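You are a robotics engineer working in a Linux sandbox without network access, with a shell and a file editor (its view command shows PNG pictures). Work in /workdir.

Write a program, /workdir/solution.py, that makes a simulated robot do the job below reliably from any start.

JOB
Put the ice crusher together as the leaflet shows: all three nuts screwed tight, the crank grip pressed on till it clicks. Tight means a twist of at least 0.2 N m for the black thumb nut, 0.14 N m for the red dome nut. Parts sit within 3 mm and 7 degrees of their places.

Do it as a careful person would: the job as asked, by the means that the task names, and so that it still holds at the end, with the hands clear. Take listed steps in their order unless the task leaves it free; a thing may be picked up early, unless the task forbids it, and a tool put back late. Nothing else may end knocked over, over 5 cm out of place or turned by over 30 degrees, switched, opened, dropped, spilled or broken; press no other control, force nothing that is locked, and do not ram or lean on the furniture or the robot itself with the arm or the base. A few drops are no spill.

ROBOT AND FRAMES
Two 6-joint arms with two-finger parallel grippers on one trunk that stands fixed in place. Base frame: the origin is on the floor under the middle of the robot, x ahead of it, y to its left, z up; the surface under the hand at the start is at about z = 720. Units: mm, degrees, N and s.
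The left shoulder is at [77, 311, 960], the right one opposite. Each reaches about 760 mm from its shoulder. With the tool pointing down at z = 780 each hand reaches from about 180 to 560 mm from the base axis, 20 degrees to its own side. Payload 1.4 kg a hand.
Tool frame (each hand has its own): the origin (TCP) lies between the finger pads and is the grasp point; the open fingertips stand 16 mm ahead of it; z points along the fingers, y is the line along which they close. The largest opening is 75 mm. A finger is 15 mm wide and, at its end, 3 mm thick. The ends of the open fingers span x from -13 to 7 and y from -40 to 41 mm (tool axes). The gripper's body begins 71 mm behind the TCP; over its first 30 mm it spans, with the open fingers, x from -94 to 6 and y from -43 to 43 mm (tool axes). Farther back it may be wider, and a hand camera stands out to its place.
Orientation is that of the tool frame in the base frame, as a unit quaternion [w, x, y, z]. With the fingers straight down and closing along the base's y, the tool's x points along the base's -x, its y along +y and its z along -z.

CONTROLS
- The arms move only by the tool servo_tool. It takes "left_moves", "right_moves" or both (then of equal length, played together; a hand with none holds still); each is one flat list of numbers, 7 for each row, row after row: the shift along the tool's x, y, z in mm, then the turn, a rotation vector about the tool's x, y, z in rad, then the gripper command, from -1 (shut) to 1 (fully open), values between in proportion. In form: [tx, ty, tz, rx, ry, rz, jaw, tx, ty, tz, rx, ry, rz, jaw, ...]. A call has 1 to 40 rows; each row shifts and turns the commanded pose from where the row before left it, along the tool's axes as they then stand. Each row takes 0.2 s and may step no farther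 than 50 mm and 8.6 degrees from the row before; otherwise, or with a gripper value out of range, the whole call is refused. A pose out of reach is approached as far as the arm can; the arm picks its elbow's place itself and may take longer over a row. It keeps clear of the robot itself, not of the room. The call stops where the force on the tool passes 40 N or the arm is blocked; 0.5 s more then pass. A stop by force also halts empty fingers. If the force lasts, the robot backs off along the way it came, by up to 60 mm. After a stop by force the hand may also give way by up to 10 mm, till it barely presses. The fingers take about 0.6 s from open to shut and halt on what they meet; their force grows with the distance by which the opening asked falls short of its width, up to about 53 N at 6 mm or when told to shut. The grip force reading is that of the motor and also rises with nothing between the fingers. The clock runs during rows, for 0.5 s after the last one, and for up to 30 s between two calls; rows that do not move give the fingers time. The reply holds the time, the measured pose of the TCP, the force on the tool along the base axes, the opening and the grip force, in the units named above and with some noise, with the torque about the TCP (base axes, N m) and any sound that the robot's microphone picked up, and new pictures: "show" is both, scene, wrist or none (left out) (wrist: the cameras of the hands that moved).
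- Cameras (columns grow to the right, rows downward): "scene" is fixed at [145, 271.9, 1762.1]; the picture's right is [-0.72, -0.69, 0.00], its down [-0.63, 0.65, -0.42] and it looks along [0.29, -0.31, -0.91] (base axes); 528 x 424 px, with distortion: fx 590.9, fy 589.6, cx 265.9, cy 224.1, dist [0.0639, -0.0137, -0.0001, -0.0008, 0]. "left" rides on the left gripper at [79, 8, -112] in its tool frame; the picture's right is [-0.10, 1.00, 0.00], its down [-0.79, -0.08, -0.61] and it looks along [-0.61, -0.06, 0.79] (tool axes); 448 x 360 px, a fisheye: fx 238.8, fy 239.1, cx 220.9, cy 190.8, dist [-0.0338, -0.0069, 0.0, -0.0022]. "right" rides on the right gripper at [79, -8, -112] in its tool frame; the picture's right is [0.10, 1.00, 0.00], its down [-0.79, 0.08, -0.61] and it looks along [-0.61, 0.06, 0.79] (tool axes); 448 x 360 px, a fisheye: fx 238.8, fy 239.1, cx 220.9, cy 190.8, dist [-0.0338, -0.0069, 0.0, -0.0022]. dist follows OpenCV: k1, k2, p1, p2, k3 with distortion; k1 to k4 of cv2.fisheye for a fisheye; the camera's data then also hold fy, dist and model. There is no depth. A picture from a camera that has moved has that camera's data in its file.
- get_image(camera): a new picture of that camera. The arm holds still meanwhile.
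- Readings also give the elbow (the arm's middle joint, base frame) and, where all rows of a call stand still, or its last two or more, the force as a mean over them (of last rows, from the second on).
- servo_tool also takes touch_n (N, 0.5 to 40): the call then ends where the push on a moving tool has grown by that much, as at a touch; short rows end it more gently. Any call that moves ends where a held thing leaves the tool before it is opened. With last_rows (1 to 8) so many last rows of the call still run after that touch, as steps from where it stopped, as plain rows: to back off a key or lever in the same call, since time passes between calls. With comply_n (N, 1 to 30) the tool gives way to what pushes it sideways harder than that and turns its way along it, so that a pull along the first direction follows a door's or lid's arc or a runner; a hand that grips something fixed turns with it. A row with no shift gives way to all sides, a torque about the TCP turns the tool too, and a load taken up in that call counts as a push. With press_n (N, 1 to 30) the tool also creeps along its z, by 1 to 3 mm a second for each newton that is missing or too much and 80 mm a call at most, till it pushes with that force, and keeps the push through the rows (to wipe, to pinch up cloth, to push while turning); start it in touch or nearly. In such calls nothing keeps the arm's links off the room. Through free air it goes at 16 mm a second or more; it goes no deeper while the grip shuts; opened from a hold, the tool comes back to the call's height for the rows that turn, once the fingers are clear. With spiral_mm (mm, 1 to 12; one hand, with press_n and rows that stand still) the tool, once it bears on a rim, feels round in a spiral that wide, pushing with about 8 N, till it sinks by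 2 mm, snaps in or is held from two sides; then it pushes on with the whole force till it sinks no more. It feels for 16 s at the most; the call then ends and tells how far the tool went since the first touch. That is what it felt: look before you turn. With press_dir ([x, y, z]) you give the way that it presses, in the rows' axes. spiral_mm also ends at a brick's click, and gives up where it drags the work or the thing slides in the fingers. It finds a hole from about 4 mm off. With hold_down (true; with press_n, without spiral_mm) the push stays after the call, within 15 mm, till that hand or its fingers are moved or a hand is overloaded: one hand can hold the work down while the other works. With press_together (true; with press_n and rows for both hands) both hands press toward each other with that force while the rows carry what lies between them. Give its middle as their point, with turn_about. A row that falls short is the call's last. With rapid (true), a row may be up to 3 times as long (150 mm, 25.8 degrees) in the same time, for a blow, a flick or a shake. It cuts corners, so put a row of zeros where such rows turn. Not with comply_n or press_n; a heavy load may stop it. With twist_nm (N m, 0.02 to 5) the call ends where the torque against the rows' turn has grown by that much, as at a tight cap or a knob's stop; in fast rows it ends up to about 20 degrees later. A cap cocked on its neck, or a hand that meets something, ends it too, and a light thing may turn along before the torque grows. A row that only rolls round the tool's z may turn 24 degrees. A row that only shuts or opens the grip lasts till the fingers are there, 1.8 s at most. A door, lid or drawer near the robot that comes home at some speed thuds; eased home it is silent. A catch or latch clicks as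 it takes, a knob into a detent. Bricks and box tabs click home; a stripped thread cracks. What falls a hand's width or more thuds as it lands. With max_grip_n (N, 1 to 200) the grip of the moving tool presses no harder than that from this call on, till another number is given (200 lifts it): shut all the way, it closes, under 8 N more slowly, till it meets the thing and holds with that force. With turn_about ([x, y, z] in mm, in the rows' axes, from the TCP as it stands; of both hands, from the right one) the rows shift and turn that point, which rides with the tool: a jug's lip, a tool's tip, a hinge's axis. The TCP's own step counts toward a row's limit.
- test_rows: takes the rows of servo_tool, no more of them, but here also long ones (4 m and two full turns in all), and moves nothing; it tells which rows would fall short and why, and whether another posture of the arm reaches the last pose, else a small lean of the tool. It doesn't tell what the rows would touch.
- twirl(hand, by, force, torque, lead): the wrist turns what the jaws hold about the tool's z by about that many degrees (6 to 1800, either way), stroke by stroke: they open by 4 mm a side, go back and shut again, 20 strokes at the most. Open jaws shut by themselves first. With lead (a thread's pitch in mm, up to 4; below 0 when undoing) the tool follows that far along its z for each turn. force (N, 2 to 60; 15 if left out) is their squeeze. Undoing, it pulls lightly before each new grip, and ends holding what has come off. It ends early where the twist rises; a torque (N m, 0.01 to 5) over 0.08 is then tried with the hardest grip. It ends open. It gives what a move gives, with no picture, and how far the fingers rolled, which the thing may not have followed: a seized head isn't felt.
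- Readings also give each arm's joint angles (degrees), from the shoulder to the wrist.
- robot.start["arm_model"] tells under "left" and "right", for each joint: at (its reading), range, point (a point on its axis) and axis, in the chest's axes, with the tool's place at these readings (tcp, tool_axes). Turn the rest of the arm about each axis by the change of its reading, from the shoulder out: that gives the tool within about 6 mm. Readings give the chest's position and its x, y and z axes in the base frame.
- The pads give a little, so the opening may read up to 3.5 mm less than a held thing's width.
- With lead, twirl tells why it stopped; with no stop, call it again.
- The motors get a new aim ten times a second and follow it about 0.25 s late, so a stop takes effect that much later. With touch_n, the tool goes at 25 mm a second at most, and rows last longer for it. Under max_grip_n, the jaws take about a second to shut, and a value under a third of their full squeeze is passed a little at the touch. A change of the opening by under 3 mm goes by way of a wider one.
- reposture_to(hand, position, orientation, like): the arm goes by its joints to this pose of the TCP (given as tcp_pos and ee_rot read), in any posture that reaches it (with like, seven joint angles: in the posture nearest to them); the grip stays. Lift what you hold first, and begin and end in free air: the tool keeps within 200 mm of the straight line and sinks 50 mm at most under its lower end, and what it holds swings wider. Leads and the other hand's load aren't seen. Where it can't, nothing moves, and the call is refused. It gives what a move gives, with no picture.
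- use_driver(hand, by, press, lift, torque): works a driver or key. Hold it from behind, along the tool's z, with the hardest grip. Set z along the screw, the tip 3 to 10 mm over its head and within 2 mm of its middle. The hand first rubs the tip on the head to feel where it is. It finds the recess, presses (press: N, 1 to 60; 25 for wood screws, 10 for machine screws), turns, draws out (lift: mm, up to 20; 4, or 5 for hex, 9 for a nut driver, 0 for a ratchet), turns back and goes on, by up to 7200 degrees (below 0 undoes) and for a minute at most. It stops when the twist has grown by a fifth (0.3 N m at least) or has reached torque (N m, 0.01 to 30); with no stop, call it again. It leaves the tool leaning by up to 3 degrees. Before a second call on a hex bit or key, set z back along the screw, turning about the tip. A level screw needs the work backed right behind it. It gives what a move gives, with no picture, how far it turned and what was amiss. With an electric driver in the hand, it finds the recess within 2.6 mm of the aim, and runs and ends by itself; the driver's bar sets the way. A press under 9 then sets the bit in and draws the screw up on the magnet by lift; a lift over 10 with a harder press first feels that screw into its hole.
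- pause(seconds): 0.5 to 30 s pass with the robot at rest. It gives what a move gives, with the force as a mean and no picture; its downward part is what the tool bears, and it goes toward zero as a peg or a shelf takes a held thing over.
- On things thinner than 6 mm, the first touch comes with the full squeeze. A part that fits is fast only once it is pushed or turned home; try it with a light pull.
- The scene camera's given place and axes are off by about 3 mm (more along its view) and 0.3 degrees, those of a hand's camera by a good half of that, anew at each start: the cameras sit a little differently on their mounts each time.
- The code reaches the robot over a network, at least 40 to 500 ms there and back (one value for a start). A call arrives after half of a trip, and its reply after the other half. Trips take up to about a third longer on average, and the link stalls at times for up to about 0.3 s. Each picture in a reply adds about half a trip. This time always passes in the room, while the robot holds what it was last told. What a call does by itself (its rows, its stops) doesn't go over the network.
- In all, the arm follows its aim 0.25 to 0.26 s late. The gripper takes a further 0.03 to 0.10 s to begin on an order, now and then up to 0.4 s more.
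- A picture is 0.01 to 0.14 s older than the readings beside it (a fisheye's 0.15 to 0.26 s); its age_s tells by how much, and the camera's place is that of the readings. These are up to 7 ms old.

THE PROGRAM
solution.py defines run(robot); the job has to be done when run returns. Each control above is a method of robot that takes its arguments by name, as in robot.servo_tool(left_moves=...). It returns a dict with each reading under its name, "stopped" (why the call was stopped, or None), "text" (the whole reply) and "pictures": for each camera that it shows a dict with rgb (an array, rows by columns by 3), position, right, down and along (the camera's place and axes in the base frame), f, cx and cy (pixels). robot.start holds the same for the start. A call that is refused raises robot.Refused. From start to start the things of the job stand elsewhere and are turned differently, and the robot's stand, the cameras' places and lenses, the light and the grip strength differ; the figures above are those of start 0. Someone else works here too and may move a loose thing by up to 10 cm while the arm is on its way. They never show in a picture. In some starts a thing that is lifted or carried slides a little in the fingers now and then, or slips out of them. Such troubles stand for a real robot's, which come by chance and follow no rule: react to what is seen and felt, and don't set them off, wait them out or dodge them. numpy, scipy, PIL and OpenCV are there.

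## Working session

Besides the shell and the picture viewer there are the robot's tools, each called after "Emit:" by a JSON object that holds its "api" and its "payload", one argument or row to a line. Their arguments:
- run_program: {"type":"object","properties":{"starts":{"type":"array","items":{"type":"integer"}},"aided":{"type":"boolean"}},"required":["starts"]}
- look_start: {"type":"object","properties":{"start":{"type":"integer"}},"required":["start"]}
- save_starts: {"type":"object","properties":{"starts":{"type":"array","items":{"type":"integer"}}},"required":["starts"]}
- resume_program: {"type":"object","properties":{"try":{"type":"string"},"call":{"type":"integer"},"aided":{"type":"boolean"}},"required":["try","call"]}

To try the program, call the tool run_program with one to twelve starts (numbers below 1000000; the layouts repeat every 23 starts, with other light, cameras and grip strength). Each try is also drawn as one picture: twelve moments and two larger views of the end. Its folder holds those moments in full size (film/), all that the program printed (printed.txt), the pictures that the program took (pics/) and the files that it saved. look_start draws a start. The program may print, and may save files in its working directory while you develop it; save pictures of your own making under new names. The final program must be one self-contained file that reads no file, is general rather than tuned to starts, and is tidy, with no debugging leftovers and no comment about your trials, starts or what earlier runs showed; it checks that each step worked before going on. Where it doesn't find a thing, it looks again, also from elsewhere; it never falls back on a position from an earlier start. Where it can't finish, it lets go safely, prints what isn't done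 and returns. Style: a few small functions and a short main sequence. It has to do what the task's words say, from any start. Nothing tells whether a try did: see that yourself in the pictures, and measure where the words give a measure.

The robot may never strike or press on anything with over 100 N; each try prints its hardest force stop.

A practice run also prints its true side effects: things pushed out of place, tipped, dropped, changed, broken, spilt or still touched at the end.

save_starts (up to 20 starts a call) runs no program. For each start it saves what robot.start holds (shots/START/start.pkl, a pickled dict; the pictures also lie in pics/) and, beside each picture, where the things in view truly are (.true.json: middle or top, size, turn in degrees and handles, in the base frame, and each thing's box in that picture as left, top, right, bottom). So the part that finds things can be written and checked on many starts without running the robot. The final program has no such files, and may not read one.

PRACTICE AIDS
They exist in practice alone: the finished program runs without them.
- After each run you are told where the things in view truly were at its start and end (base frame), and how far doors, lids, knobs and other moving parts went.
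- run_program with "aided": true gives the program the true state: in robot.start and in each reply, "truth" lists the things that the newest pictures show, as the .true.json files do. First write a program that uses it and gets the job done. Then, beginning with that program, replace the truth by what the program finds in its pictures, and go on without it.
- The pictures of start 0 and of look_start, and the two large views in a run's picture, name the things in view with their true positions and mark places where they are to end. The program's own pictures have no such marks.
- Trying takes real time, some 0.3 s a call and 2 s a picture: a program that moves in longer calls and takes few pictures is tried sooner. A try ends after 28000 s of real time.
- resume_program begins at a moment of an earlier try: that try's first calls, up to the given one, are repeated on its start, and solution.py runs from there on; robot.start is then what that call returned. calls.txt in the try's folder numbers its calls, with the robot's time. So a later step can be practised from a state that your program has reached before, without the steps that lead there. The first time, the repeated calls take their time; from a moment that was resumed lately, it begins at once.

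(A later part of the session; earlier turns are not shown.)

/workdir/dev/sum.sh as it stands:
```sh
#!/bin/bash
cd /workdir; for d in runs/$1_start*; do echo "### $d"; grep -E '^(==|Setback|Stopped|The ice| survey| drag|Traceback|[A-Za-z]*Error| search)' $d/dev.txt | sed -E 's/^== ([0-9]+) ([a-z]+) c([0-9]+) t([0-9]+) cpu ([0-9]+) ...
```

Emit:
{"api": "run_program", "payload": {
  "starts": [2,3,6,7,10,11,13,18,19,20,21,23],
  "aided": true
}}

```text
start 2: the program ran to its end; ended at 1932 s after 900 calls; force stops 0; side effects: none; picture: runs/033_start2/film.png
truly, at the start (base frame, mm): crusher stand middle [482.0, 14.0, 803.0], turned -90.0 degrees; steel catch cup middle [368.0, 166.0, 763.0], turned 3.0 degrees; red mill housing middle [467.0, 259.0, 792.0], turned 0.0 degrees; brass bush middle [273.0, 115.0, 735.0], turned 26.0 degrees; toothed ring middle [246.0, 271.0, 744.0], turned 2.0 degrees; toothed rotor middle [489.0, 172.0, 778.0], turned -53.0 degrees; white hopper middle [467.0, -231.0, 754.0], turned 0.0 degrees; blue hopper lid middle [299.0, -148.0, 741.0], turned -6.0 degrees; crank arm middle [375.0, 83.0, 740.0], turned -1.0 degrees; black thumb nut middle [444.0, -116.0, 736.0], turned -61.0 degrees; black thumb nut middle [380.0, -143.0, 736.0], turned 24.0 degrees; red dome nut middle [308.0, -22.0, 739.0], turned 169.0 degrees; black crank grip middle [600.0, -62.0, 737.0], turned -51.0 degrees; crusher parts board middle [422.0, 14.0, 724.0], turned -90.0 degrees; folded teal t-shirt middle [402.0, -485.0, 749.0], turned 1.0 degrees; folded teal t-shirt middle [397.0, -467.0, 729.0], turned -1.0 degrees
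truly, at the end (base frame, mm): crusher stand middle [482.0, 13.0, 803.0], turned -90.0 degrees; steel catch cup middle [482.0, 14.0, 779.0], turned -12.0 degrees; red mill housing middle [481.0, 13.0, 882.0], turned -90.0 degrees; toothed rotor middle [481.0, 13.0, 886.0], turned -82.0 degrees; white hopper middle [482.0, 13.0, 878.0], turned 90.0 degrees; blue hopper lid middle [481.0, 12.0, 909.0], turned 27.0 degrees; crank arm middle [483.0, -18.0, 935.0], turned -87.0 degrees; black thumb nut middle [482.0, 91.0, 872.0], turned -147.0 degrees; black thumb nut middle [482.0, -65.0, 872.0], turned -3.0 degrees; red dome nut middle [481.0, 13.0, 946.0], turned -173.0 degrees; black crank grip middle [485.0, -51.0, 950.0], turned -57.0 degrees; folded teal t-shirt middle [402.0, -485.0, 749.0], turned 1.0 degrees; folded teal t-shirt middle [397.0, -467.0, 729.0], turned -1.0 degrees; teal t-shirt middle [490.0, 478.0, 734.0]

start 3: the program ran to its end; ended at 1979 s after 930 calls; force stops 0; side effects: none; picture: runs/033_start3/film.png
truly, at the start (base frame, mm): crusher stand middle [457.0, -366.0, 803.0], turned -135.0 degrees; steel catch cup middle [504.0, -180.0, 763.0], turned -123.0 degrees; red mill housing middle [651.0, -273.0, 792.0], turned 142.0 degrees; brass bush middle [395.0, -280.0, 735.0], turned 68.0 degrees; toothed ring middle [509.0, -58.0, 748.0], turned 99.0 degrees; toothed rotor middle [442.0, -237.0, 778.0], turned 15.0 degrees; white hopper middle [350.0, -527.0, 754.0], turned -32.0 degrees; blue hopper lid middle [245.0, -387.0, 741.0], turned 135.0 degrees; crank arm middle [315.0, -223.0, 740.0], turned 145.0 degrees; black thumb nut middle [350.0, -330.0, 736.0], turned 146.0 degrees; black thumb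 nut middle [565.0, -469.0, 728.0], turned -65.0 degrees; red dome nut middle [178.0, -371.0, 739.0], turned 116.0 degrees; black crank grip middle [397.0, -89.0, 737.0], turned -135.0 degrees; crusher parts board middle [415.0, -324.0, 724.0], turned -135.0 degrees
truly, at the end (base frame, mm): crusher stand middle [457.0, -366.0, 803.0], turned -135.0 degrees; steel catch cup middle [456.0, -367.0, 779.0], turned -168.0 degrees; red mill housing middle [455.0, -366.0, 882.0], turned 45.0 degrees; toothed ring middle [455.0, -366.0, 842.0], turned 55.0 degrees; white hopper middle [456.0, -367.0, 878.0], turned 45.0 degrees; blue hopper lid middle [456.0, -367.0, 909.0], turned -151.0 degrees; crank arm middle [434.0, -388.0, 935.0], turned -136.0 degrees; black thumb nut middle [512.0, -311.0, 872.0], turned 160.0 degrees; black thumb nut middle [401.0, -421.0, 872.0], turned -105.0 degrees; red dome nut middle [455.0, -366.0, 946.0], turned 40.0 degrees; black crank grip middle [410.0, -411.0, 950.0], turned -177.0 degrees; crusher parts board middle [415.0, -324.0, 724.0], turned -135.0 degrees; folded teal t-shirt middle [48.0, -662.0, 749.0], turned -44.0 degrees; folded teal t-shirt middle [56.0, -646.0, 729.0], turned -46.0 degrees

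start 6: the program ran to its end; ended at 1950 s after 877 calls; force stops 0; side effects: none; picture: runs/033_start6/film.png
truly, at the start (base frame, mm): crusher stand middle [457.0, -366.0, 803.0], turned -135.0 degrees; steel catch cup middle [548.0, -209.0, 763.0], turned -67.0 degrees; red mill housing middle [620.0, -182.0, 792.0], turned -45.0 degrees; brass bush middle [362.0, -361.0, 735.0], turned 118.0 degrees; toothed ring middle [583.0, 17.0, 739.0], turned 147.0 degrees; toothed rotor middle [615.0, -254.0, 778.0], turned 121.0 degrees; white hopper middle [273.0, -529.0, 754.0], turned -45.0 degrees; blue hopper lid middle [245.0, -387.0, 741.0], turned 135.0 degrees; crank arm middle [408.0, -157.0, 740.0], turned -96.0 degrees; black thumb nut middle [467.0, -497.0, 730.0], turned 30.0 degrees; black thumb nut middle [424.0, -281.0, 736.0], turned -138.0 degrees; red dome nut middle [210.0, -290.0, 730.0], turned -150.0 degrees; black crank grip middle [460.0, -14.0, 737.0], turned 33.0 degrees; crusher parts board middle [415.0, -324.0, 724.0], turned -135.0 degrees
truly, at the end (base frame, mm): crusher stand middle [457.0, -366.0, 803.0], turned -135.0 degrees; steel catch cup middle [456.0, -367.0, 779.0], turned -111.0 degrees; red mill housing middle [455.0, -366.0, 882.0], turned -135.0 degrees; brass bush middle [455.0, -366.0, 831.0], turned -161.0 degrees; toothed ring middle [454.0, -366.0, 842.0], turned 103.0 degrees; toothed rotor middle [456.0, -366.0, 886.0], turned 99.0 degrees; white hopper middle [456.0, -366.0, 878.0], turned 45.0 degrees; blue hopper lid middle [456.0, -366.0, 909.0], turned -146.0 degrees; crank arm middle [434.0, -388.0, 935.0], turned -136.0 degrees; black thumb nut middle [401.0, -421.0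, 872.0], turned 13.0 degrees; black thumb nut middle [512.0, -311.0, 872.0], turned -168.0 degrees; red dome nut middle [455.0, -366.0, 946.0], turned -161.0 degrees; black crank grip middle [410.0, -411.0, 950.0], turned -4.0 degrees; crusher parts board middle [415.0, -324.0, 724.0], turned -135.0 degrees; folded teal t-shirt middle [48.0, -662.0, 749.0], turned -44.0 degrees; folded teal t-shirt middle [56.0, -646.0, 729.0], turned -46.0 degrees

start 7: the program ran to its end; ended at 1859 s after 842 calls; force stops 0; side effects: none; picture: runs/033_start7/film.png
truly, at the start (base frame, mm): crusher stand middle [457.0, -296.0, 803.0], turned -135.0 degrees; steel catch cup middle [585.0, -185.0, 763.0], turned 70.0 degrees; red mill housing middle [620.0, -112.0, 792.0], turned -45.0 degrees; brass bush middle [325.0, -146.0, 735.0], turned 141.0 degrees; toothed ring middle [403.0, -23.0, 745.0], turned 4.0 degrees; toothed rotor middle [603.0, -323.0, 769.0], turned 53.0 degrees; white hopper middle [273.0, -458.0, 754.0], turned -45.0 degrees; blue hopper lid middle [245.0, -317.0, 741.0], turned 135.0 degrees; crank arm middle [354.0, -113.0, 740.0], turned -47.0 degrees; black thumb nut middle [400.0, -206.0, 736.0], turned -100.0 degrees; black thumb nut middle [521.0, -410.0, 728.0], turned -84.0 degrees; red dome nut middle [350.0, -267.0, 739.0], turned -100.0 degrees; black crank grip middle [195.0, -265.0, 746.0], turned 50.0 degrees; crusher parts board middle [415.0, -253.0, 724.0], turned -135.0 degrees; leaflet middle [629.0, -498.0, 853.0], turned -137.0 degrees; folded teal t-shirt middle [48.0, -591.0, 749.0], turned -44.0 degrees
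truly, at the end (base frame, mm): crusher stand middle [457.0, -295.0, 803.0], turned -135.0 degrees; steel catch cup middle [457.0, -295.0, 779.0], turned 70.0 degrees; red mill housing middle [456.0, -296.0, 882.0], turned -135.0 degrees; toothed ring middle [456.0, -296.0, 842.0], turned -42.0 degrees; toothed rotor middle [457.0, -295.0, 886.0], turned 38.0 degrees; white hopper middle [457.0, -296.0, 878.0], turned 45.0 degrees; blue hopper lid middle [456.0, -295.0, 909.0], turned -135.0 degrees; crank arm middle [434.0, -316.0, 935.0], turned -137.0 degrees; black thumb nut middle [513.0, -241.0, 872.0], turned -143.0 degrees; black thumb nut middle [402.0, -350.0, 872.0], turned -129.0 degrees; red dome nut middle [456.0, -296.0, 946.0], turned -101.0 degrees; black crank grip middle [410.0, -339.0, 950.0], turned 62.0 degrees; folded teal t-shirt middle [48.0, -591.0, 749.0], turned -44.0 degrees; folded teal t-shirt middle [56.0, -576.0, 729.0], turned -46.0 degrees; crusher parts board middle [415.0, -253.0, 724.0], turned -135.0 degrees; leaflet middle [629.0, -498.0, 853.0], turned -137.0 degrees

start 10: the program ran to its end; ended at 2570 s after 1002 calls; force stops 0; side effects: none; picture: runs/033_start10/film.png
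truly, at the start (base frame, mm): crusher stand middle [482.0, 14.0, 803.0], turned -90.0 degrees; steel catch cup middle [246.0, 156.0, 758.0], turned 5.0 degrees; red mill housing middle [466.0, 233.0, 792.0], turned 165.0 degrees; brass bush middle [570.0, 135.0, 735.0], turned -30.0 degrees; toothed ring middle [263.0, 312.0, 745.0], turned 44.0 degrees; toothed rotor middle [351.0, 107.0, 778.0], turned 48.0 degrees; white hopper middle [467.0, -231.0, 754.0], turned 0.0 degrees; blue hopper lid middle [347.0, -151.0, 741.0], turned 180.0 degrees; crank arm middle [330.0, -50.0, 740.0], turned -156.0 degrees; black thumb nut middle [601.0, -123.0, 728.0], turned -20.0 degrees; black thumb nut middle [594.0, 53.0, 728.0], turned 78.0 degrees; red dome nut middle [246.0, -130.0, 730.0], turned -25.0 degrees; black crank grip middle [241.0, -220.0, 737.0], turned 77.0 degrees; crusher parts board middle [422.0, 14.0, 724.0], turned -90.0 degrees; folded teal t-shirt middle [402.0, -485.0, 749.0], turned 1.0 degrees
truly, at the end (base frame, mm): crusher stand middle [482.0, 14.0, 803.0], turned -90.0 degrees; steel catch cup middle [483.0, 14.0, 779.0], turned -114.0 degrees; red mill housing middle [482.0, 15.0, 882.0], turned 90.0 degrees; white hopper middle [483.0, 15.0, 878.0], turned 90.0 degrees; blue hopper lid middle [482.0, 15.0, 909.0], turned -150.0 degrees; crank arm middle [482.0, -16.0, 935.0], turned -90.0 degrees; black thumb nut middle [482.0, -64.0, 872.0], turned -32.0 degrees; black thumb nut middle [483.0, 92.0, 872.0], turned 43.0 degrees; red dome nut middle [482.0, 15.0, 946.0], turned 65.0 degrees; black crank grip middle [482.0, -49.0, 950.0], turned 130.0 degrees; folded teal t-shirt middle [402.0, -485.0, 749.0], turned 1.0 degrees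; folded teal t-shirt middle [397.0, -467.0, 729.0], turned -1.0 degrees

start 11: the program ran to its end; ended at 1325 s after 597 calls; force stops 0; side effects: none; picture: runs/033_start11/film.png
truly, at the start (base frame, mm): crusher stand middle [582.0, 14.0, 803.0], turned -90.0 degrees; steel catch cup middle [497.0, 174.0, 763.0], turned 180.0 degrees; red mill housing middle [567.0, 259.0, 792.0], turned 0.0 degrees; brass bush middle [722.0, 97.0, 726.0], turned 147.0 degrees; toothed ring middle [384.0, 258.0, 748.0], turned 61.0 degrees; toothed rotor middle [489.0, 25.0, 778.0], turned -39.0 degrees; white hopper middle [567.0, -231.0, 754.0], turned 0.0 degrees; blue hopper lid middle [434.0, -152.0, 741.0], turned 0.0 degrees; crank arm middle [415.0, 118.0, 740.0], turned 91.0 degrees; black thumb nut middle [352.0, -27.0, 728.0], turned -140.0 degrees; black thumb nut middle [730.0, 51.0, 728.0], turned -86.0 degrees; red dome nut middle [412.0, -246.0, 739.0], turned 180.0 degrees; black crank grip middle [336.0, -96.0, 737.0], turned 138.0 degrees; folded teal t-shirt middle [502.0, -485.0, 749.0], turned 1.0 degrees; folded teal t-shirt middle [497.0, -468.0, 729.0], turned -1.0 degrees; crusher parts board middle [522.0, 14.0, 724.0], turned -90.0 degrees
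truly, at the end (base frame, mm): crusher stand middle [756.0, -80.0, 794.0], turned -85.0 degrees; steel catch cup middle [497.0, 174.0, 763.0], turned 180.0 degrees; red mill housing middle [567.0, 259.0, 792.0], turned 0.0 degrees; brass bush middle [722.0, 97.0, 726.0], turned 147.0 degrees; toothed ring middle [384.0, 258.0, 748.0], turned 61.0 degrees; toothed rotor middle [398.0, 39.0, 778.0], turned -38.0 degrees; white hopper middle [567.0, -231.0, 754.0], turned 0.0 degrees; blue hopper lid middle [434.0, -152.0, 741.0], turned 0.0 degrees; crank arm middle [415.0, 118.0, 740.0], turned 91.0 degrees; black thumb nut middle [352.0, -27.0, 728.0], turned -140.0 degrees; black thumb nut middle [815.0, 83.0, 728.0], turned -48.0 degrees; red dome nut middle [412.0, -246.0, 739.0], turned 180.0 degrees; black crank grip middle [336.0, -96.0, 737.0], turned 138.0 degrees; folded teal t-shirt middle [502.0, -485.0, 749.0], turned 1.0 degrees; folded teal t-shirt middle [497.0, -468.0, 729.0], turned -1.0 degrees; teal t-shirt middle [590.0, 478.0, 734.0]

start 13: the program ran to its end; ended at 2634 s after 1333 calls; force stops 0; side effects: none; picture: runs/033_start13/film.png
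truly, at the start (base frame, mm): crusher stand middle [532.0, -36.0, 803.0], turned -90.0 degrees; steel catch cup middle [498.0, 136.0, 763.0], turned -12.0 degrees; red mill housing middle [517.0, 209.0, 792.0], turned 0.0 degrees; brass bush middle [329.0, 301.0, 726.0], turned -74.0 degrees; toothed ring middle [328.0, 90.0, 748.0], turned 104.0 degrees; toothed rotor middle [674.0, -95.0, 769.0], turned 38.0 degrees; white hopper middle [517.0, -281.0, 754.0], turned 0.0 degrees; blue hopper lid middle [397.0, -201.0, 741.0], turned 180.0 degrees; crank arm middle [400.0, -15.0, 740.0], turned 77.0 degrees; black thumb nut middle [295.0, -140.0, 728.0], turned 163.0 degrees; black thumb nut middle [588.0, 112.0, 736.0], turned 178.0 degrees; red dome nut middle [389.0, -95.0, 739.0], turned 77.0 degrees; black crank grip middle [341.0, -17.0, 746.0], turned -31.0 degrees; crusher parts board middle [472.0, -36.0, 724.0], turned -90.0 degrees
truly, at the end (base frame, mm): crusher stand middle [532.0, -36.0, 803.0], turned -90.0 degrees; steel catch cup middle [533.0, -37.0, 779.0], turned -42.0 degrees; red mill housing middle [531.0, -36.0, 882.0], turned -90.0 degrees; white hopper middle [532.0, -36.0, 878.0], turned 90.0 degrees; blue hopper lid middle [532.0, -35.0, 909.0], turned -163.0 degrees; crank arm middle [506.0, -18.0, 935.0], turned 145.0 degrees; black thumb nut middle [532.0, -114.0, 872.0], turned 104.0 degrees; black thumb nut middle [532.0, 42.0, 872.0], turned 136.0 degrees; red dome nut middle [531.0, -36.0, 946.0], turned 77.0 degrees; black crank grip middle [371.0, -33.0, 746.0], turned -41.0 degrees; folded teal t-shirt middle [452.0, -535.0, 749.0], turned 1.0 degrees; folded teal t-shirt middle [447.0, -518.0, 729.0], turned -1.0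 degrees; teal t-shirt middle [540.0, 428.0, 734.0]

start 18: the program ran to its end; ended at 2287 s after 996 calls; force stops 0; side effects: none; picture: runs/033_start18/film.png
truly, at the start (base frame, mm): crusher stand middle [482.0, 14.0, 803.0], turned -90.0 degrees; steel catch cup middle [615.0, 58.0, 754.0], turned -111.0 degrees; red mill housing middle [467.0, 259.0, 792.0], turned 0.0 degrees; brass bush middle [360.0, 224.0, 735.0], turned 175.0 degrees; toothed ring middle [253.0, 278.0, 745.0], turned 98.0 degrees; toothed rotor middle [248.0, 135.0, 769.0], turned 22.0 degrees; white hopper middle [561.0, -159.0, 754.0], turned 0.0 degrees; blue hopper lid middle [347.0, -151.0, 741.0], turned 180.0 degrees; crank arm middle [455.0, 191.0, 740.0], turned 175.0 degrees; black thumb nut middle [582.0, 199.0, 730.0], turned 95.0 degrees; black thumb nut middle [237.0, -107.0, 728.0], turned -55.0 degrees; red dome nut middle [235.0, 26.0, 730.0], turned -73.0 degrees; black crank grip middle [361.0, 263.0, 746.0], turned -14.0 degrees; crusher parts board middle [422.0, 14.0, 724.0], turned -90.0 degrees; teal t-shirt middle [490.0, 478.0, 734.0]
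truly, at the end (base frame, mm): crusher stand middle [482.0, 14.0, 803.0], turned -90.0 degrees; steel catch cup middle [482.0, 13.0, 779.0], turned -96.0 degrees; red mill housing middle [481.0, 13.0, 882.0], turned -90.0 degrees; white hopper middle [481.0, 13.0, 878.0], turned 90.0 degrees; blue hopper lid middle [480.0, 13.0, 909.0], turned -151.0 degrees; crank arm middle [481.0, 44.0, 935.0], turned 91.0 degrees; black thumb nut middle [482.0, 92.0, 872.0], turned 37.0 degrees; black thumb nut middle [482.0, -64.0, 872.0], turned -140.0 degrees; red dome nut middle [481.0, 13.0, 946.0], turned -134.0 degrees; black crank grip middle [480.0, 77.0, 950.0], turned -43.0 degrees; folded teal t-shirt middle [402.0, -485.0, 749.0], turned 1.0 degrees; folded teal t-shirt middle [397.0, -467.0, 729.0], turned -1.0 degrees; teal t-shirt middle [490.0, 478.0, 734.0]

start 19: the program ran to its end; ended at 2434 s after 1216 calls; force stops 0; side effects: none; picture: runs/033_start19/film.png
truly, at the start (base frame, mm): crusher stand middle [644.0, 1.0, 801.0], turned -174.0 degrees; steel catch cup middle [663.0, 171.0, 763.0], turned 56.0 degrees; red mill housing middle [567.0, 259.0, 792.0], turned 0.0 degrees; brass bush middle [353.0, 105.0, 726.0], turned 144.0 degrees; toothed ring middle [429.0, 259.0, 748.0], turned -81.0 degrees; toothed rotor middle [456.0, 122.0, 778.0], turned 56.0 degrees; white hopper middle [567.0, -231.0, 754.0], turned 0.0 degrees; blue hopper lid middle [447.0, -151.0, 741.0], turned 180.0 degrees; crank arm middle [465.0, 24.0, 740.0], turned 155.0 degrees; black thumb nut middle [506.0, -39.0, 736.0], turned -75.0 degrees; black thumb nut middle [574.0, -109.0, 736.0], turned -44.0 degrees; red dome nut middle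 [457.0, -62.0, 739.0], turned -24.0 degrees; black crank grip middle [353.0, 201.0, 737.0], turned 115.0 degrees; crusher parts board middle [522.0, 14.0, 724.0], turned -90.0 degrees; folded teal t-shirt middle [502.0, -485.0, 749.0], turned 1.0 degrees; folded teal t-shirt middle [497.0, -468.0, 729.0], turned -1.0 degrees
truly, at the end (base frame, mm): crusher stand middle [498.0, 71.0, 803.0], turned -118.0 degrees; steel catch cup middle [499.0, 71.0, 779.0], turned 44.0 degrees; red mill housing middle [498.0, 71.0, 882.0], turned 62.0 degrees; white hopper middle [498.0, 71.0, 878.0], turned 62.0 degrees; blue hopper lid middle [497.0, 72.0, 909.0], turned -164.0 degrees; crank arm middle [513.0, 98.0, 935.0], turned 58.0 degrees; black thumb nut middle [462.0, 2.0, 872.0], turned -138.0 degrees; black thumb nut middle [535.0, 140.0, 872.0], turned -73.0 degrees; red dome nut middle [498.0, 71.0, 946.0], turned -3.0 degrees; black crank grip middle [531.0, 126.0, 950.0], turned 103.0 degrees; folded teal t-shirt middle [502.0, -485.0, 749.0], turned 1.0 degrees; folded teal t-shirt middle [497.0, -468.0, 729.0], turned -1.0 degrees; teal t-shirt middle [590.0, 478.0, 734.0]

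start 20: the program ran to its end; ended at 3553 s after 1731 calls; force stops 1, the hardest at 45 N; side effects: none; picture: runs/033_start20/film.png
truly, at the start (base frame, mm): crusher stand middle [457.0, -296.0, 803.0], turned -135.0 degrees; steel catch cup middle [510.0, -122.0, 763.0], turned 135.0 degrees; red mill housing middle [620.0, -112.0, 792.0], turned -45.0 degrees; brass bush middle [492.0, 30.0, 735.0], turned -154.0 degrees; toothed ring middle [524.0, 78.0, 744.0], turned -112.0 degrees; toothed rotor middle [662.0, -303.0, 769.0], turned 117.0 degrees; white hopper middle [377.0, -479.0, 754.0], turned -58.0 degrees; blue hopper lid middle [232.0, -266.0, 741.0], turned 47.0 degrees; crank arm middle [396.0, -120.0, 740.0], turned 10.0 degrees; black thumb nut middle [644.0, -231.0, 736.0], turned 32.0 degrees; black thumb nut middle [527.0, -391.0, 728.0], turned 98.0 degrees; red dome nut middle [272.0, -150.0, 730.0], turned -86.0 degrees; black crank grip middle [531.0, -35.0, 746.0], turned -44.0 degrees; crusher parts board middle [415.0, -253.0, 724.0], turned -135.0 degrees; leaflet middle [654.0, -538.0, 853.0], turned -135.0 degrees; folded teal t-shirt middle [48.0, -591.0, 749.0], turned -44.0 degrees
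truly, at the end (base frame, mm): crusher stand middle [462.0, -297.0, 803.0], turned -135.0 degrees; steel catch cup middle [461.0, -296.0, 779.0], turned 90.0 degrees; red mill housing middle [460.0, -296.0, 882.0], turned -135.0 degrees; toothed rotor middle [461.0, -297.0, 886.0], turned 111.0 degrees; white hopper middle [461.0, -296.0, 878.0], turned 45.0 degrees; blue hopper lid middle [460.0, -297.0, 909.0], turned 137.0 degrees; crank arm middle [330.0, -200.0, 739.0], turned 43.0 degrees; black thumb nut middle [517.0, -241.0, 872.0], turned 59.0 degrees; black thumb nut middle [406.0, -352.0, 872.0], turned 58.0 degrees; red dome nut middle [272.0, -150.0, 730.0], turned -86.0 degrees; black crank grip middle [534.0, -36.0, 746.0], turned -44.0 degrees; folded teal t-shirt middle [48.0, -591.0, 749.0], turned -44.0 degrees; folded teal t-shirt middle [56.0, -576.0, 729.0], turned -46.0 degrees; crusher parts board middle [418.0, -254.0, 724.0], turned -135.0 degrees; teal t-shirt middle [289.0, -832.0, 733.0]

start 21: the program ran to its end; ended at 2810 s after 1196 calls; force stops 0; side effects: none; picture: runs/033_start21/film.png
truly, at the start (base frame, mm): crusher stand middle [482.0, 14.0, 803.0], turned -90.0 degrees; steel catch cup middle [397.0, 174.0, 763.0], turned 180.0 degrees; red mill housing middle [467.0, 259.0, 792.0], turned 0.0 degrees; brass bush middle [336.0, -5.0, 735.0], turned -153.0 degrees; toothed ring middle [247.0, 321.0, 744.0], turned -4.0 degrees; toothed rotor middle [302.0, 123.0, 778.0], turned 161.0 degrees; white hopper middle [467.0, -231.0, 754.0], turned 0.0 degrees; blue hopper lid middle [302.0, -118.0, 741.0], turned -82.0 degrees; crank arm middle [396.0, 83.0, 740.0], turned 78.0 degrees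; black thumb nut middle [285.0, -2.0, 736.0], turned -51.0 degrees; black thumb nut middle [601.0, -165.0, 728.0], turned 57.0 degrees; red dome nut middle [289.0, 44.0, 739.0], turned -2.0 degrees; black crank grip middle [591.0, 1.0, 737.0], turned 173.0 degrees; crusher parts board middle [422.0, 14.0, 724.0], turned -90.0 degrees; folded teal t-shirt middle [402.0, -485.0, 749.0], turned 1.0 degrees; folded teal t-shirt middle [397.0, -467.0, 729.0], turned -1.0 degrees
truly, at the end (base frame, mm): crusher stand middle [483.0, 15.0, 803.0], turned -90.0 degrees; steel catch cup middle [484.0, 15.0, 779.0], turned -180.0 degrees; red mill housing middle [483.0, 15.0, 882.0], turned -90.0 degrees; toothed rotor middle [482.0, 16.0, 886.0], turned 148.0 degrees; white hopper middle [484.0, 15.0, 878.0], turned 89.0 degrees; blue hopper lid middle [483.0, 15.0, 909.0], turned -53.0 degrees; crank arm middle [481.0, 46.0, 935.0], turned 92.0 degrees; black thumb nut middle [484.0, 93.0, 872.0], turned -46.0 degrees; black thumb nut middle [483.0, -63.0, 872.0], turned 45.0 degrees; red dome nut middle [483.0, 15.0, 946.0], turned -19.0 degrees; folded teal t-shirt middle [402.0, -485.0, 749.0], turned 1.0 degrees; folded teal t-shirt middle [397.0, -467.0, 729.0], turned -1.0 degrees; teal t-shirt middle [490.0, 478.0, 734.0]

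start 23: the program ran to its end; ended at 2701 s after 1176 calls; force stops 2, the hardest at 45 N; side effects: none; picture: runs/033_start23/film.png
truly, at the start (base frame, mm): crusher stand middle [482.0, 14.0, 803.0], turned -90.0 degrees; steel catch cup middle [540.0, 184.0, 763.0], turned 3.0 degrees; red mill housing middle [467.0, 259.0, 792.0], turned 0.0 degrees; brass bush middle [618.0, 175.0, 726.0], turned -36.0 degrees; toothed ring middle [326.0, 73.0, 748.0], turned 4.0 degrees; toothed rotor middle [596.0, 11.0, 769.0], turned -100.0 degrees; white hopper middle [467.0, -231.0, 754.0], turned 0.0 degrees; blue hopper lid middle [347.0, -151.0, 741.0], turned 180.0 degrees; crank arm middle [263.0, -52.0, 738.0], turned 124.0 degrees; black thumb nut middle [333.0, -17.0, 736.0], turned -151.0 degrees; black thumb nut middle [427.0, 160.0, 736.0], turned 49.0 degrees; red dome nut middle [236.0, -173.0, 730.0], turned 64.0 degrees; black crank grip middle [587.0, 120.0, 737.0], turned -174.0 degrees; crusher parts board middle [422.0, 14.0, 724.0], turned -90.0 degrees; teal t-shirt middle [490.0, 478.0, 734.0]
truly, at the end (base frame, mm): crusher stand middle [484.0, 14.0, 803.0], turned -90.0 degrees; steel catch cup middle [485.0, 13.0, 779.0], turned 4.0 degrees; red mill housing middle [485.0, 15.0, 882.0], turned -90.0 degrees; toothed ring middle [484.0, 15.0, 842.0], turned -25.0 degrees; toothed rotor middle [484.0, 15.0, 886.0], turned -65.0 degrees; white hopper middle [467.0, 17.0, 879.0], turned 136.0 degrees; blue hopper lid middle [485.0, 13.0, 924.0], turned 118.0 degrees; crank arm middle [261.0, -52.0, 737.0], turned 122.0 degrees; black thumb nut middle [484.0, -64.0, 872.0], turned -166.0 degrees; black thumb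 nut middle [485.0, 92.0, 872.0], turned 46.0 degrees; red dome nut middle [236.0, -173.0, 730.0], turned 64.0 degrees; black crank grip middle [587.0, 120.0, 737.0], turned -174.0 degrees; folded teal t-shirt middle [402.0, -485.0, 749.0], turned 1.0 degrees; folded teal t-shirt middle [397.0, -467.0, 729.0], turned -1.0 degrees; teal t-shirt middle [490.0, 478.0, 734.0]
```

```bash
cd /workdir; ls -d runs/03[3-9]*; bash dev/sum.sh 033 1700
```

```text
runs/033_start10
runs/033_start11
runs/033_start13
runs/033_start18
runs/033_start19
runs/033_start2
runs/033_start20
runs/033_start21
runs/033_start23
runs/033_start3
runs/033_start6
runs/033_start7
### runs/033_start10
 survey c44 t129 stand 2 cup 1 (tilt 12/10) housing 2 bush 2 ring 1 (tilt 11/12) rotor 4 hopper 6 nut 5 nut 3 lid 4 crank 4 dome 4 grip 5 [0 cup c44 t129] [1 housing c75 t216] [2 bush c112 t306] [3 ring c148 t387] [4 rotor c180 t461] [5 hopper c212 t543] [6 nut c254 t644] [7 nut c448 t1141] [8 lid c640 t1635] [9 crank c684 t1745] [10 dome c779 t1992] [11 grip c965 t2492] The ice crusher is put together. 

### runs/033_start11
 survey c46 t121 stand 4 cup 2 housing 2 bush 5 ring 1 rotor 3 hopper 7 nut 2 nut 5 lid 5 crank 3 dome 5 grip 4 [0 cup c46 t121]  drag c66 t158 [578.7 11.8] -90 to [487.5 10.9] -111  drag c87 t198 [548.9 -1.0] -109 to [487.5 10.9] -111  drag c106 t234 [523.2 -4.1] -125 to [487.5 10.9] -111 Setback: the nut is not where it should be.  search stand c135 t307  search nut c148 t335 Setback: the nut is nowhere to be seen.  search nut c225 t504 Setback: the nut is nowhere to be seen.  search nut c300 t666 Setback: the nut is nowhere to be seen.  search nut c375 t832 Setback: the nut is nowhere to be seen.  search nut c450 t998 Setback: the nut is nowhere to be seen.  search nut c525 t1164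 Setback: the nut is nowhere to be seen. Stopped: the cup could not be fitted. Not done: cup, housing, bush, ring, rotor, hopper, nut, nut, lid, crank, dome, grip. 

### runs/033_start13
 survey c46 t111 stand 4 cup 5 housing 8 bush 10 ring 3 rotor 8 hopper 9 nut 5 nut 7 lid 7 crank 1 dome 3 grip 1 [0 cup c46 t111] [1 housing c78 t191] [2 bush c118 t265] [3 ring c153 t331] [4 rotor c180 t376] [5 hopper c207 t420] [6 nut c235 t467] [7 nut c452 t894] [8 lid c676 t1349] [9 crank c711 t1413] [10 dome c763 t1514] [11 grip c973 t1971] Setback: the grip does not click.  search grip c1015 t2050 Setback: the grip does not click.  search grip c1066 t2144 Setback: the grip does not click.  search grip c1121 t2243 Setback: the grip does not click.  search grip c1178 t2342 Setback: the grip does not click.  search grip c1232 t2442 Setback: the grip does not click.  search grip c1281 t2533 Setback: the grip does not click. Stopped: the grip could not be fitted. Not done: grip. 

### runs/033_start18
 survey c46 t121 stand 3 cup 5 housing 3 bush 3 ring 5 (tilt 11/17) rotor 4 hopper 3 nut 2 nut 4 (tilt 17/17) lid 2 crank 4 dome 1 grip 3 [0 cup c46 t121] [1 housing c79 t200] [2 bush c109 t265] [3 ring c147 t344] [4 rotor c196 t444] [5 hopper c225 t504] [6 nut c256 t570] [7 nut c439 t1009] [8 lid c626 t1454] [9 crank c665 t1536] [10 dome c743 t1711] [11 grip c959 t2213] The ice crusher is put together. 

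### runs/033_start19
 survey c44 t103 stand 4 cup 5 housing 2 bush 3 ring 4 rotor 2 hopper 3 nut 3 nut 2 lid 5 crank 2 dome 3 grip 4 [0 cup c44 t103]  drag c102 t204 [640.2 1.4] 6 to [504.2 61.5] 70  drag c125 t251 [603.9 8.2] -174 to [504.2 61.5] 70  drag c143 t282 [604.0 7.8] -174 to [504.2 61.5] 70  drag c164 t316 [603.8 7.5] -174 to [504.2 61.5] 70  drag c182 t348 [603.7 7.5] -174 to [504.2 61.5] 70  drag c202 t379 [547.5 9.1] -167 to [504.2 61.5] 70  drag c218 t409 [525.9 36.7] 33 to [504.2 61.5] 70  drag c234 t435 [507.6 57.4] 52 to [504.2 61.5] 70 [1 housing c280 t523] [2 bush c311 t580] [3 ring c337 t627] [4 rotor c368 t680] [5 hopper c395 t732] [6 nut c433 t799] [7 nut c606 t1190] [8 lid c904 t1751] [9 crank c942 t1822] [10 dome c1018 t1972] [11 grip c1178 t2364] The ice crusher is put together. 

### runs/033_start2
 survey c44 t100 stand 2 cup 3 housing 2 bush 2 (tilt 0/11) ring 1 (tilt 10/7) rotor 0 hopper 3 nut 3 nut 3 lid 3 crank 1 dome 2 grip 1 [0 cup c44 t100] [1 housing c104 t236] [2 bush c134 t291] [3 ring c165 t350] [4 rotor c200 t406] [5 hopper c232 t468] [6 nut c263 t528] [7 nut c420 t894] [8 lid c596 t1283] [9 crank c634 t1357] [10 dome c689 t1469] [11 grip c861 t1860] The ice crusher is put together. 

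### runs/033_start20
 survey c40 t98 stand 3 cup 5 housing 6 bush 5 (tilt 0/9) ring 7 (tilt 10/9) rotor 5 hopper 3 nut 5 nut 4 lid 1 crank 3 dome 2 grip 4 [0 cup c40 t98] [1 housing c68 t156] [2 bush c114 t242] [3 ring c138 t285] [4 rotor c170 t339] [5 hopper c197 t385] [6 nut c231 t453] Setback: the nut has slipped.  search nut c272 t525 [7 nut c492 t987] [8 lid c655 t1382] Setback: the fingers missed the lid.  search lid c674 t1421 [9 crank c728 t1527] Setback: the crank has slipped out.  search crank c751 t1574 Setback: the crank does not go on.  search crank c1010 t2100 Setback: the crank has slipped.  search crank c1059 t2192 Setback: the crank has slipped.  search crank c1169 t2410 Setback: the crank does not go on.  search crank c1343 t2757 Setback: the crank does not go on.  search crank c1491 t3070 Setback: the crank does not go on. Stopped: the crank could not be fitted. Not done: crank, dome, grip. 

### runs/033_start21
 survey c44 t122 stand 3 cup 4 housing 3 bush 2 ring 4 (tilt 10/5) rotor 6 hopper 3 nut 2 nut 3 lid 2 crank 2 dome 3 grip 3 [0 cup c44 t122] [1 housing c74 t199] [2 bush c101 t259] [3 ring c131 t318] Setback: the right arm fell short.  search ring c142 t353 [4 rotor c196 t465] Setback: the left arm fell short.  search rotor c205 t484 [5 hopper c247 t576] [6 nut c276 t637] [7 nut c492 t1151] [8 lid c662 t1573] [9 crank c702 t1662] Setback: the crank does not go on.  search crank c901 t2134 [10 dome c958 t2254] [11 grip c1153 t2724] The ice crusher is put together. 

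### runs/033_start23
 search bush c39 t102  search nut c60 t157  survey c76 t197 stand 1 cup 2 housing 3 bush 2 ring 2 rotor 1 hopper 3 nut 2 nut 2 lid 2 crank 4 (tilt 14/17) dome 2 grip 1 [0 cup c76 t197] Setback: the cup is not where it should be.  search cup c88 t241 [1 housing c127 t329] [2 bush c158 t394] [3 ring c187 t450] [4 rotor c216 t510] [5 hopper c244 t570] [6 nut c297 t688] Setback: the stand is not where it should be.  search nut c330 t756 Setback: the fingers missed the nut.  search nut c370 t848 Setback: the fingers missed the nut.  search nut c404 t930 [7 nut c560 t1342] [8 lid c697 t1704] Setback: the stand is not where it should be.  search lid c795 t1920 Setback: the lid does not sit right. Setback: the lid does not sit right. Setback: the lid does not sit right. Setback: the lid does not sit right. Setback: the lid does not sit right. Setback: the lid does not sit right. Stopped: the lid could not be fitted. Not done: lid, crank, dome, grip. 

### runs/033_start3
 survey c40 t98 stand 3 cup 5 housing 0 bush 3 ring 5 rotor 3 hopper 5 nut 4 nut 3 lid 5 crank 5 (tilt 0/4) dome 7 grip 4 [0 cup c40 t98] [1 housing c85 t201] [2 bush c115 t257] [3 ring c139 t306] [4 rotor c164 t351] [5 hopper c190 t400] [6 nut c220 t459] Setback: the right arm fell short.  search nut c246 t512 [7 nut c524 t1045] [8 lid c639 t1344] [9 crank c686 t1438] [10 dome c739 t1540] [11 grip c895 t1916] The ice crusher is put together. 

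### runs/033_start6
 survey c40 t105 stand 3 cup 1 housing 3 bush 3 ring 3 rotor 2 hopper 5 nut 4 (tilt 19/19) nut 2 lid 4 crank 2 dome 4 grip 3 [0 cup c40 t105] [1 housing c69 t173] [2 bush c96 t219] [3 ring c142 t309] [4 rotor c169 t357] [5 hopper c195 t403] [6 nut c227 t465] [7 nut c448 t945] [8 lid c561 t1258] [9 crank c641 t1418] [10 dome c689 t1512] [11 grip c845 t1892] The ice crusher is put together. 

### runs/033_start7
 survey c42 t103 stand 7 cup 5 housing 5 bush 8 ring 7 (tilt 11/11) rotor 8 hopper 8 nut 6 nut 7 lid 8 crank 9 dome 8 grip 8 (tilt 0/10) [0 cup c42 t103] Setback: the right arm fell short.  search cup c49 t126 [1 housing c108 t241] [2 bush c155 t330] [3 ring c184 t380] [4 rotor c209 t422] [5 hopper c236 t467] Setback: the hopper is not where it should be.  search hopper c246 t487 [6 nut c282 t549] [7 nut c410 t867] [8 lid c556 t1234] [9 crank c595 t1302] [10 dome c645 t1397] [11 grip c787 t1756] The ice crusher is put together. 
```

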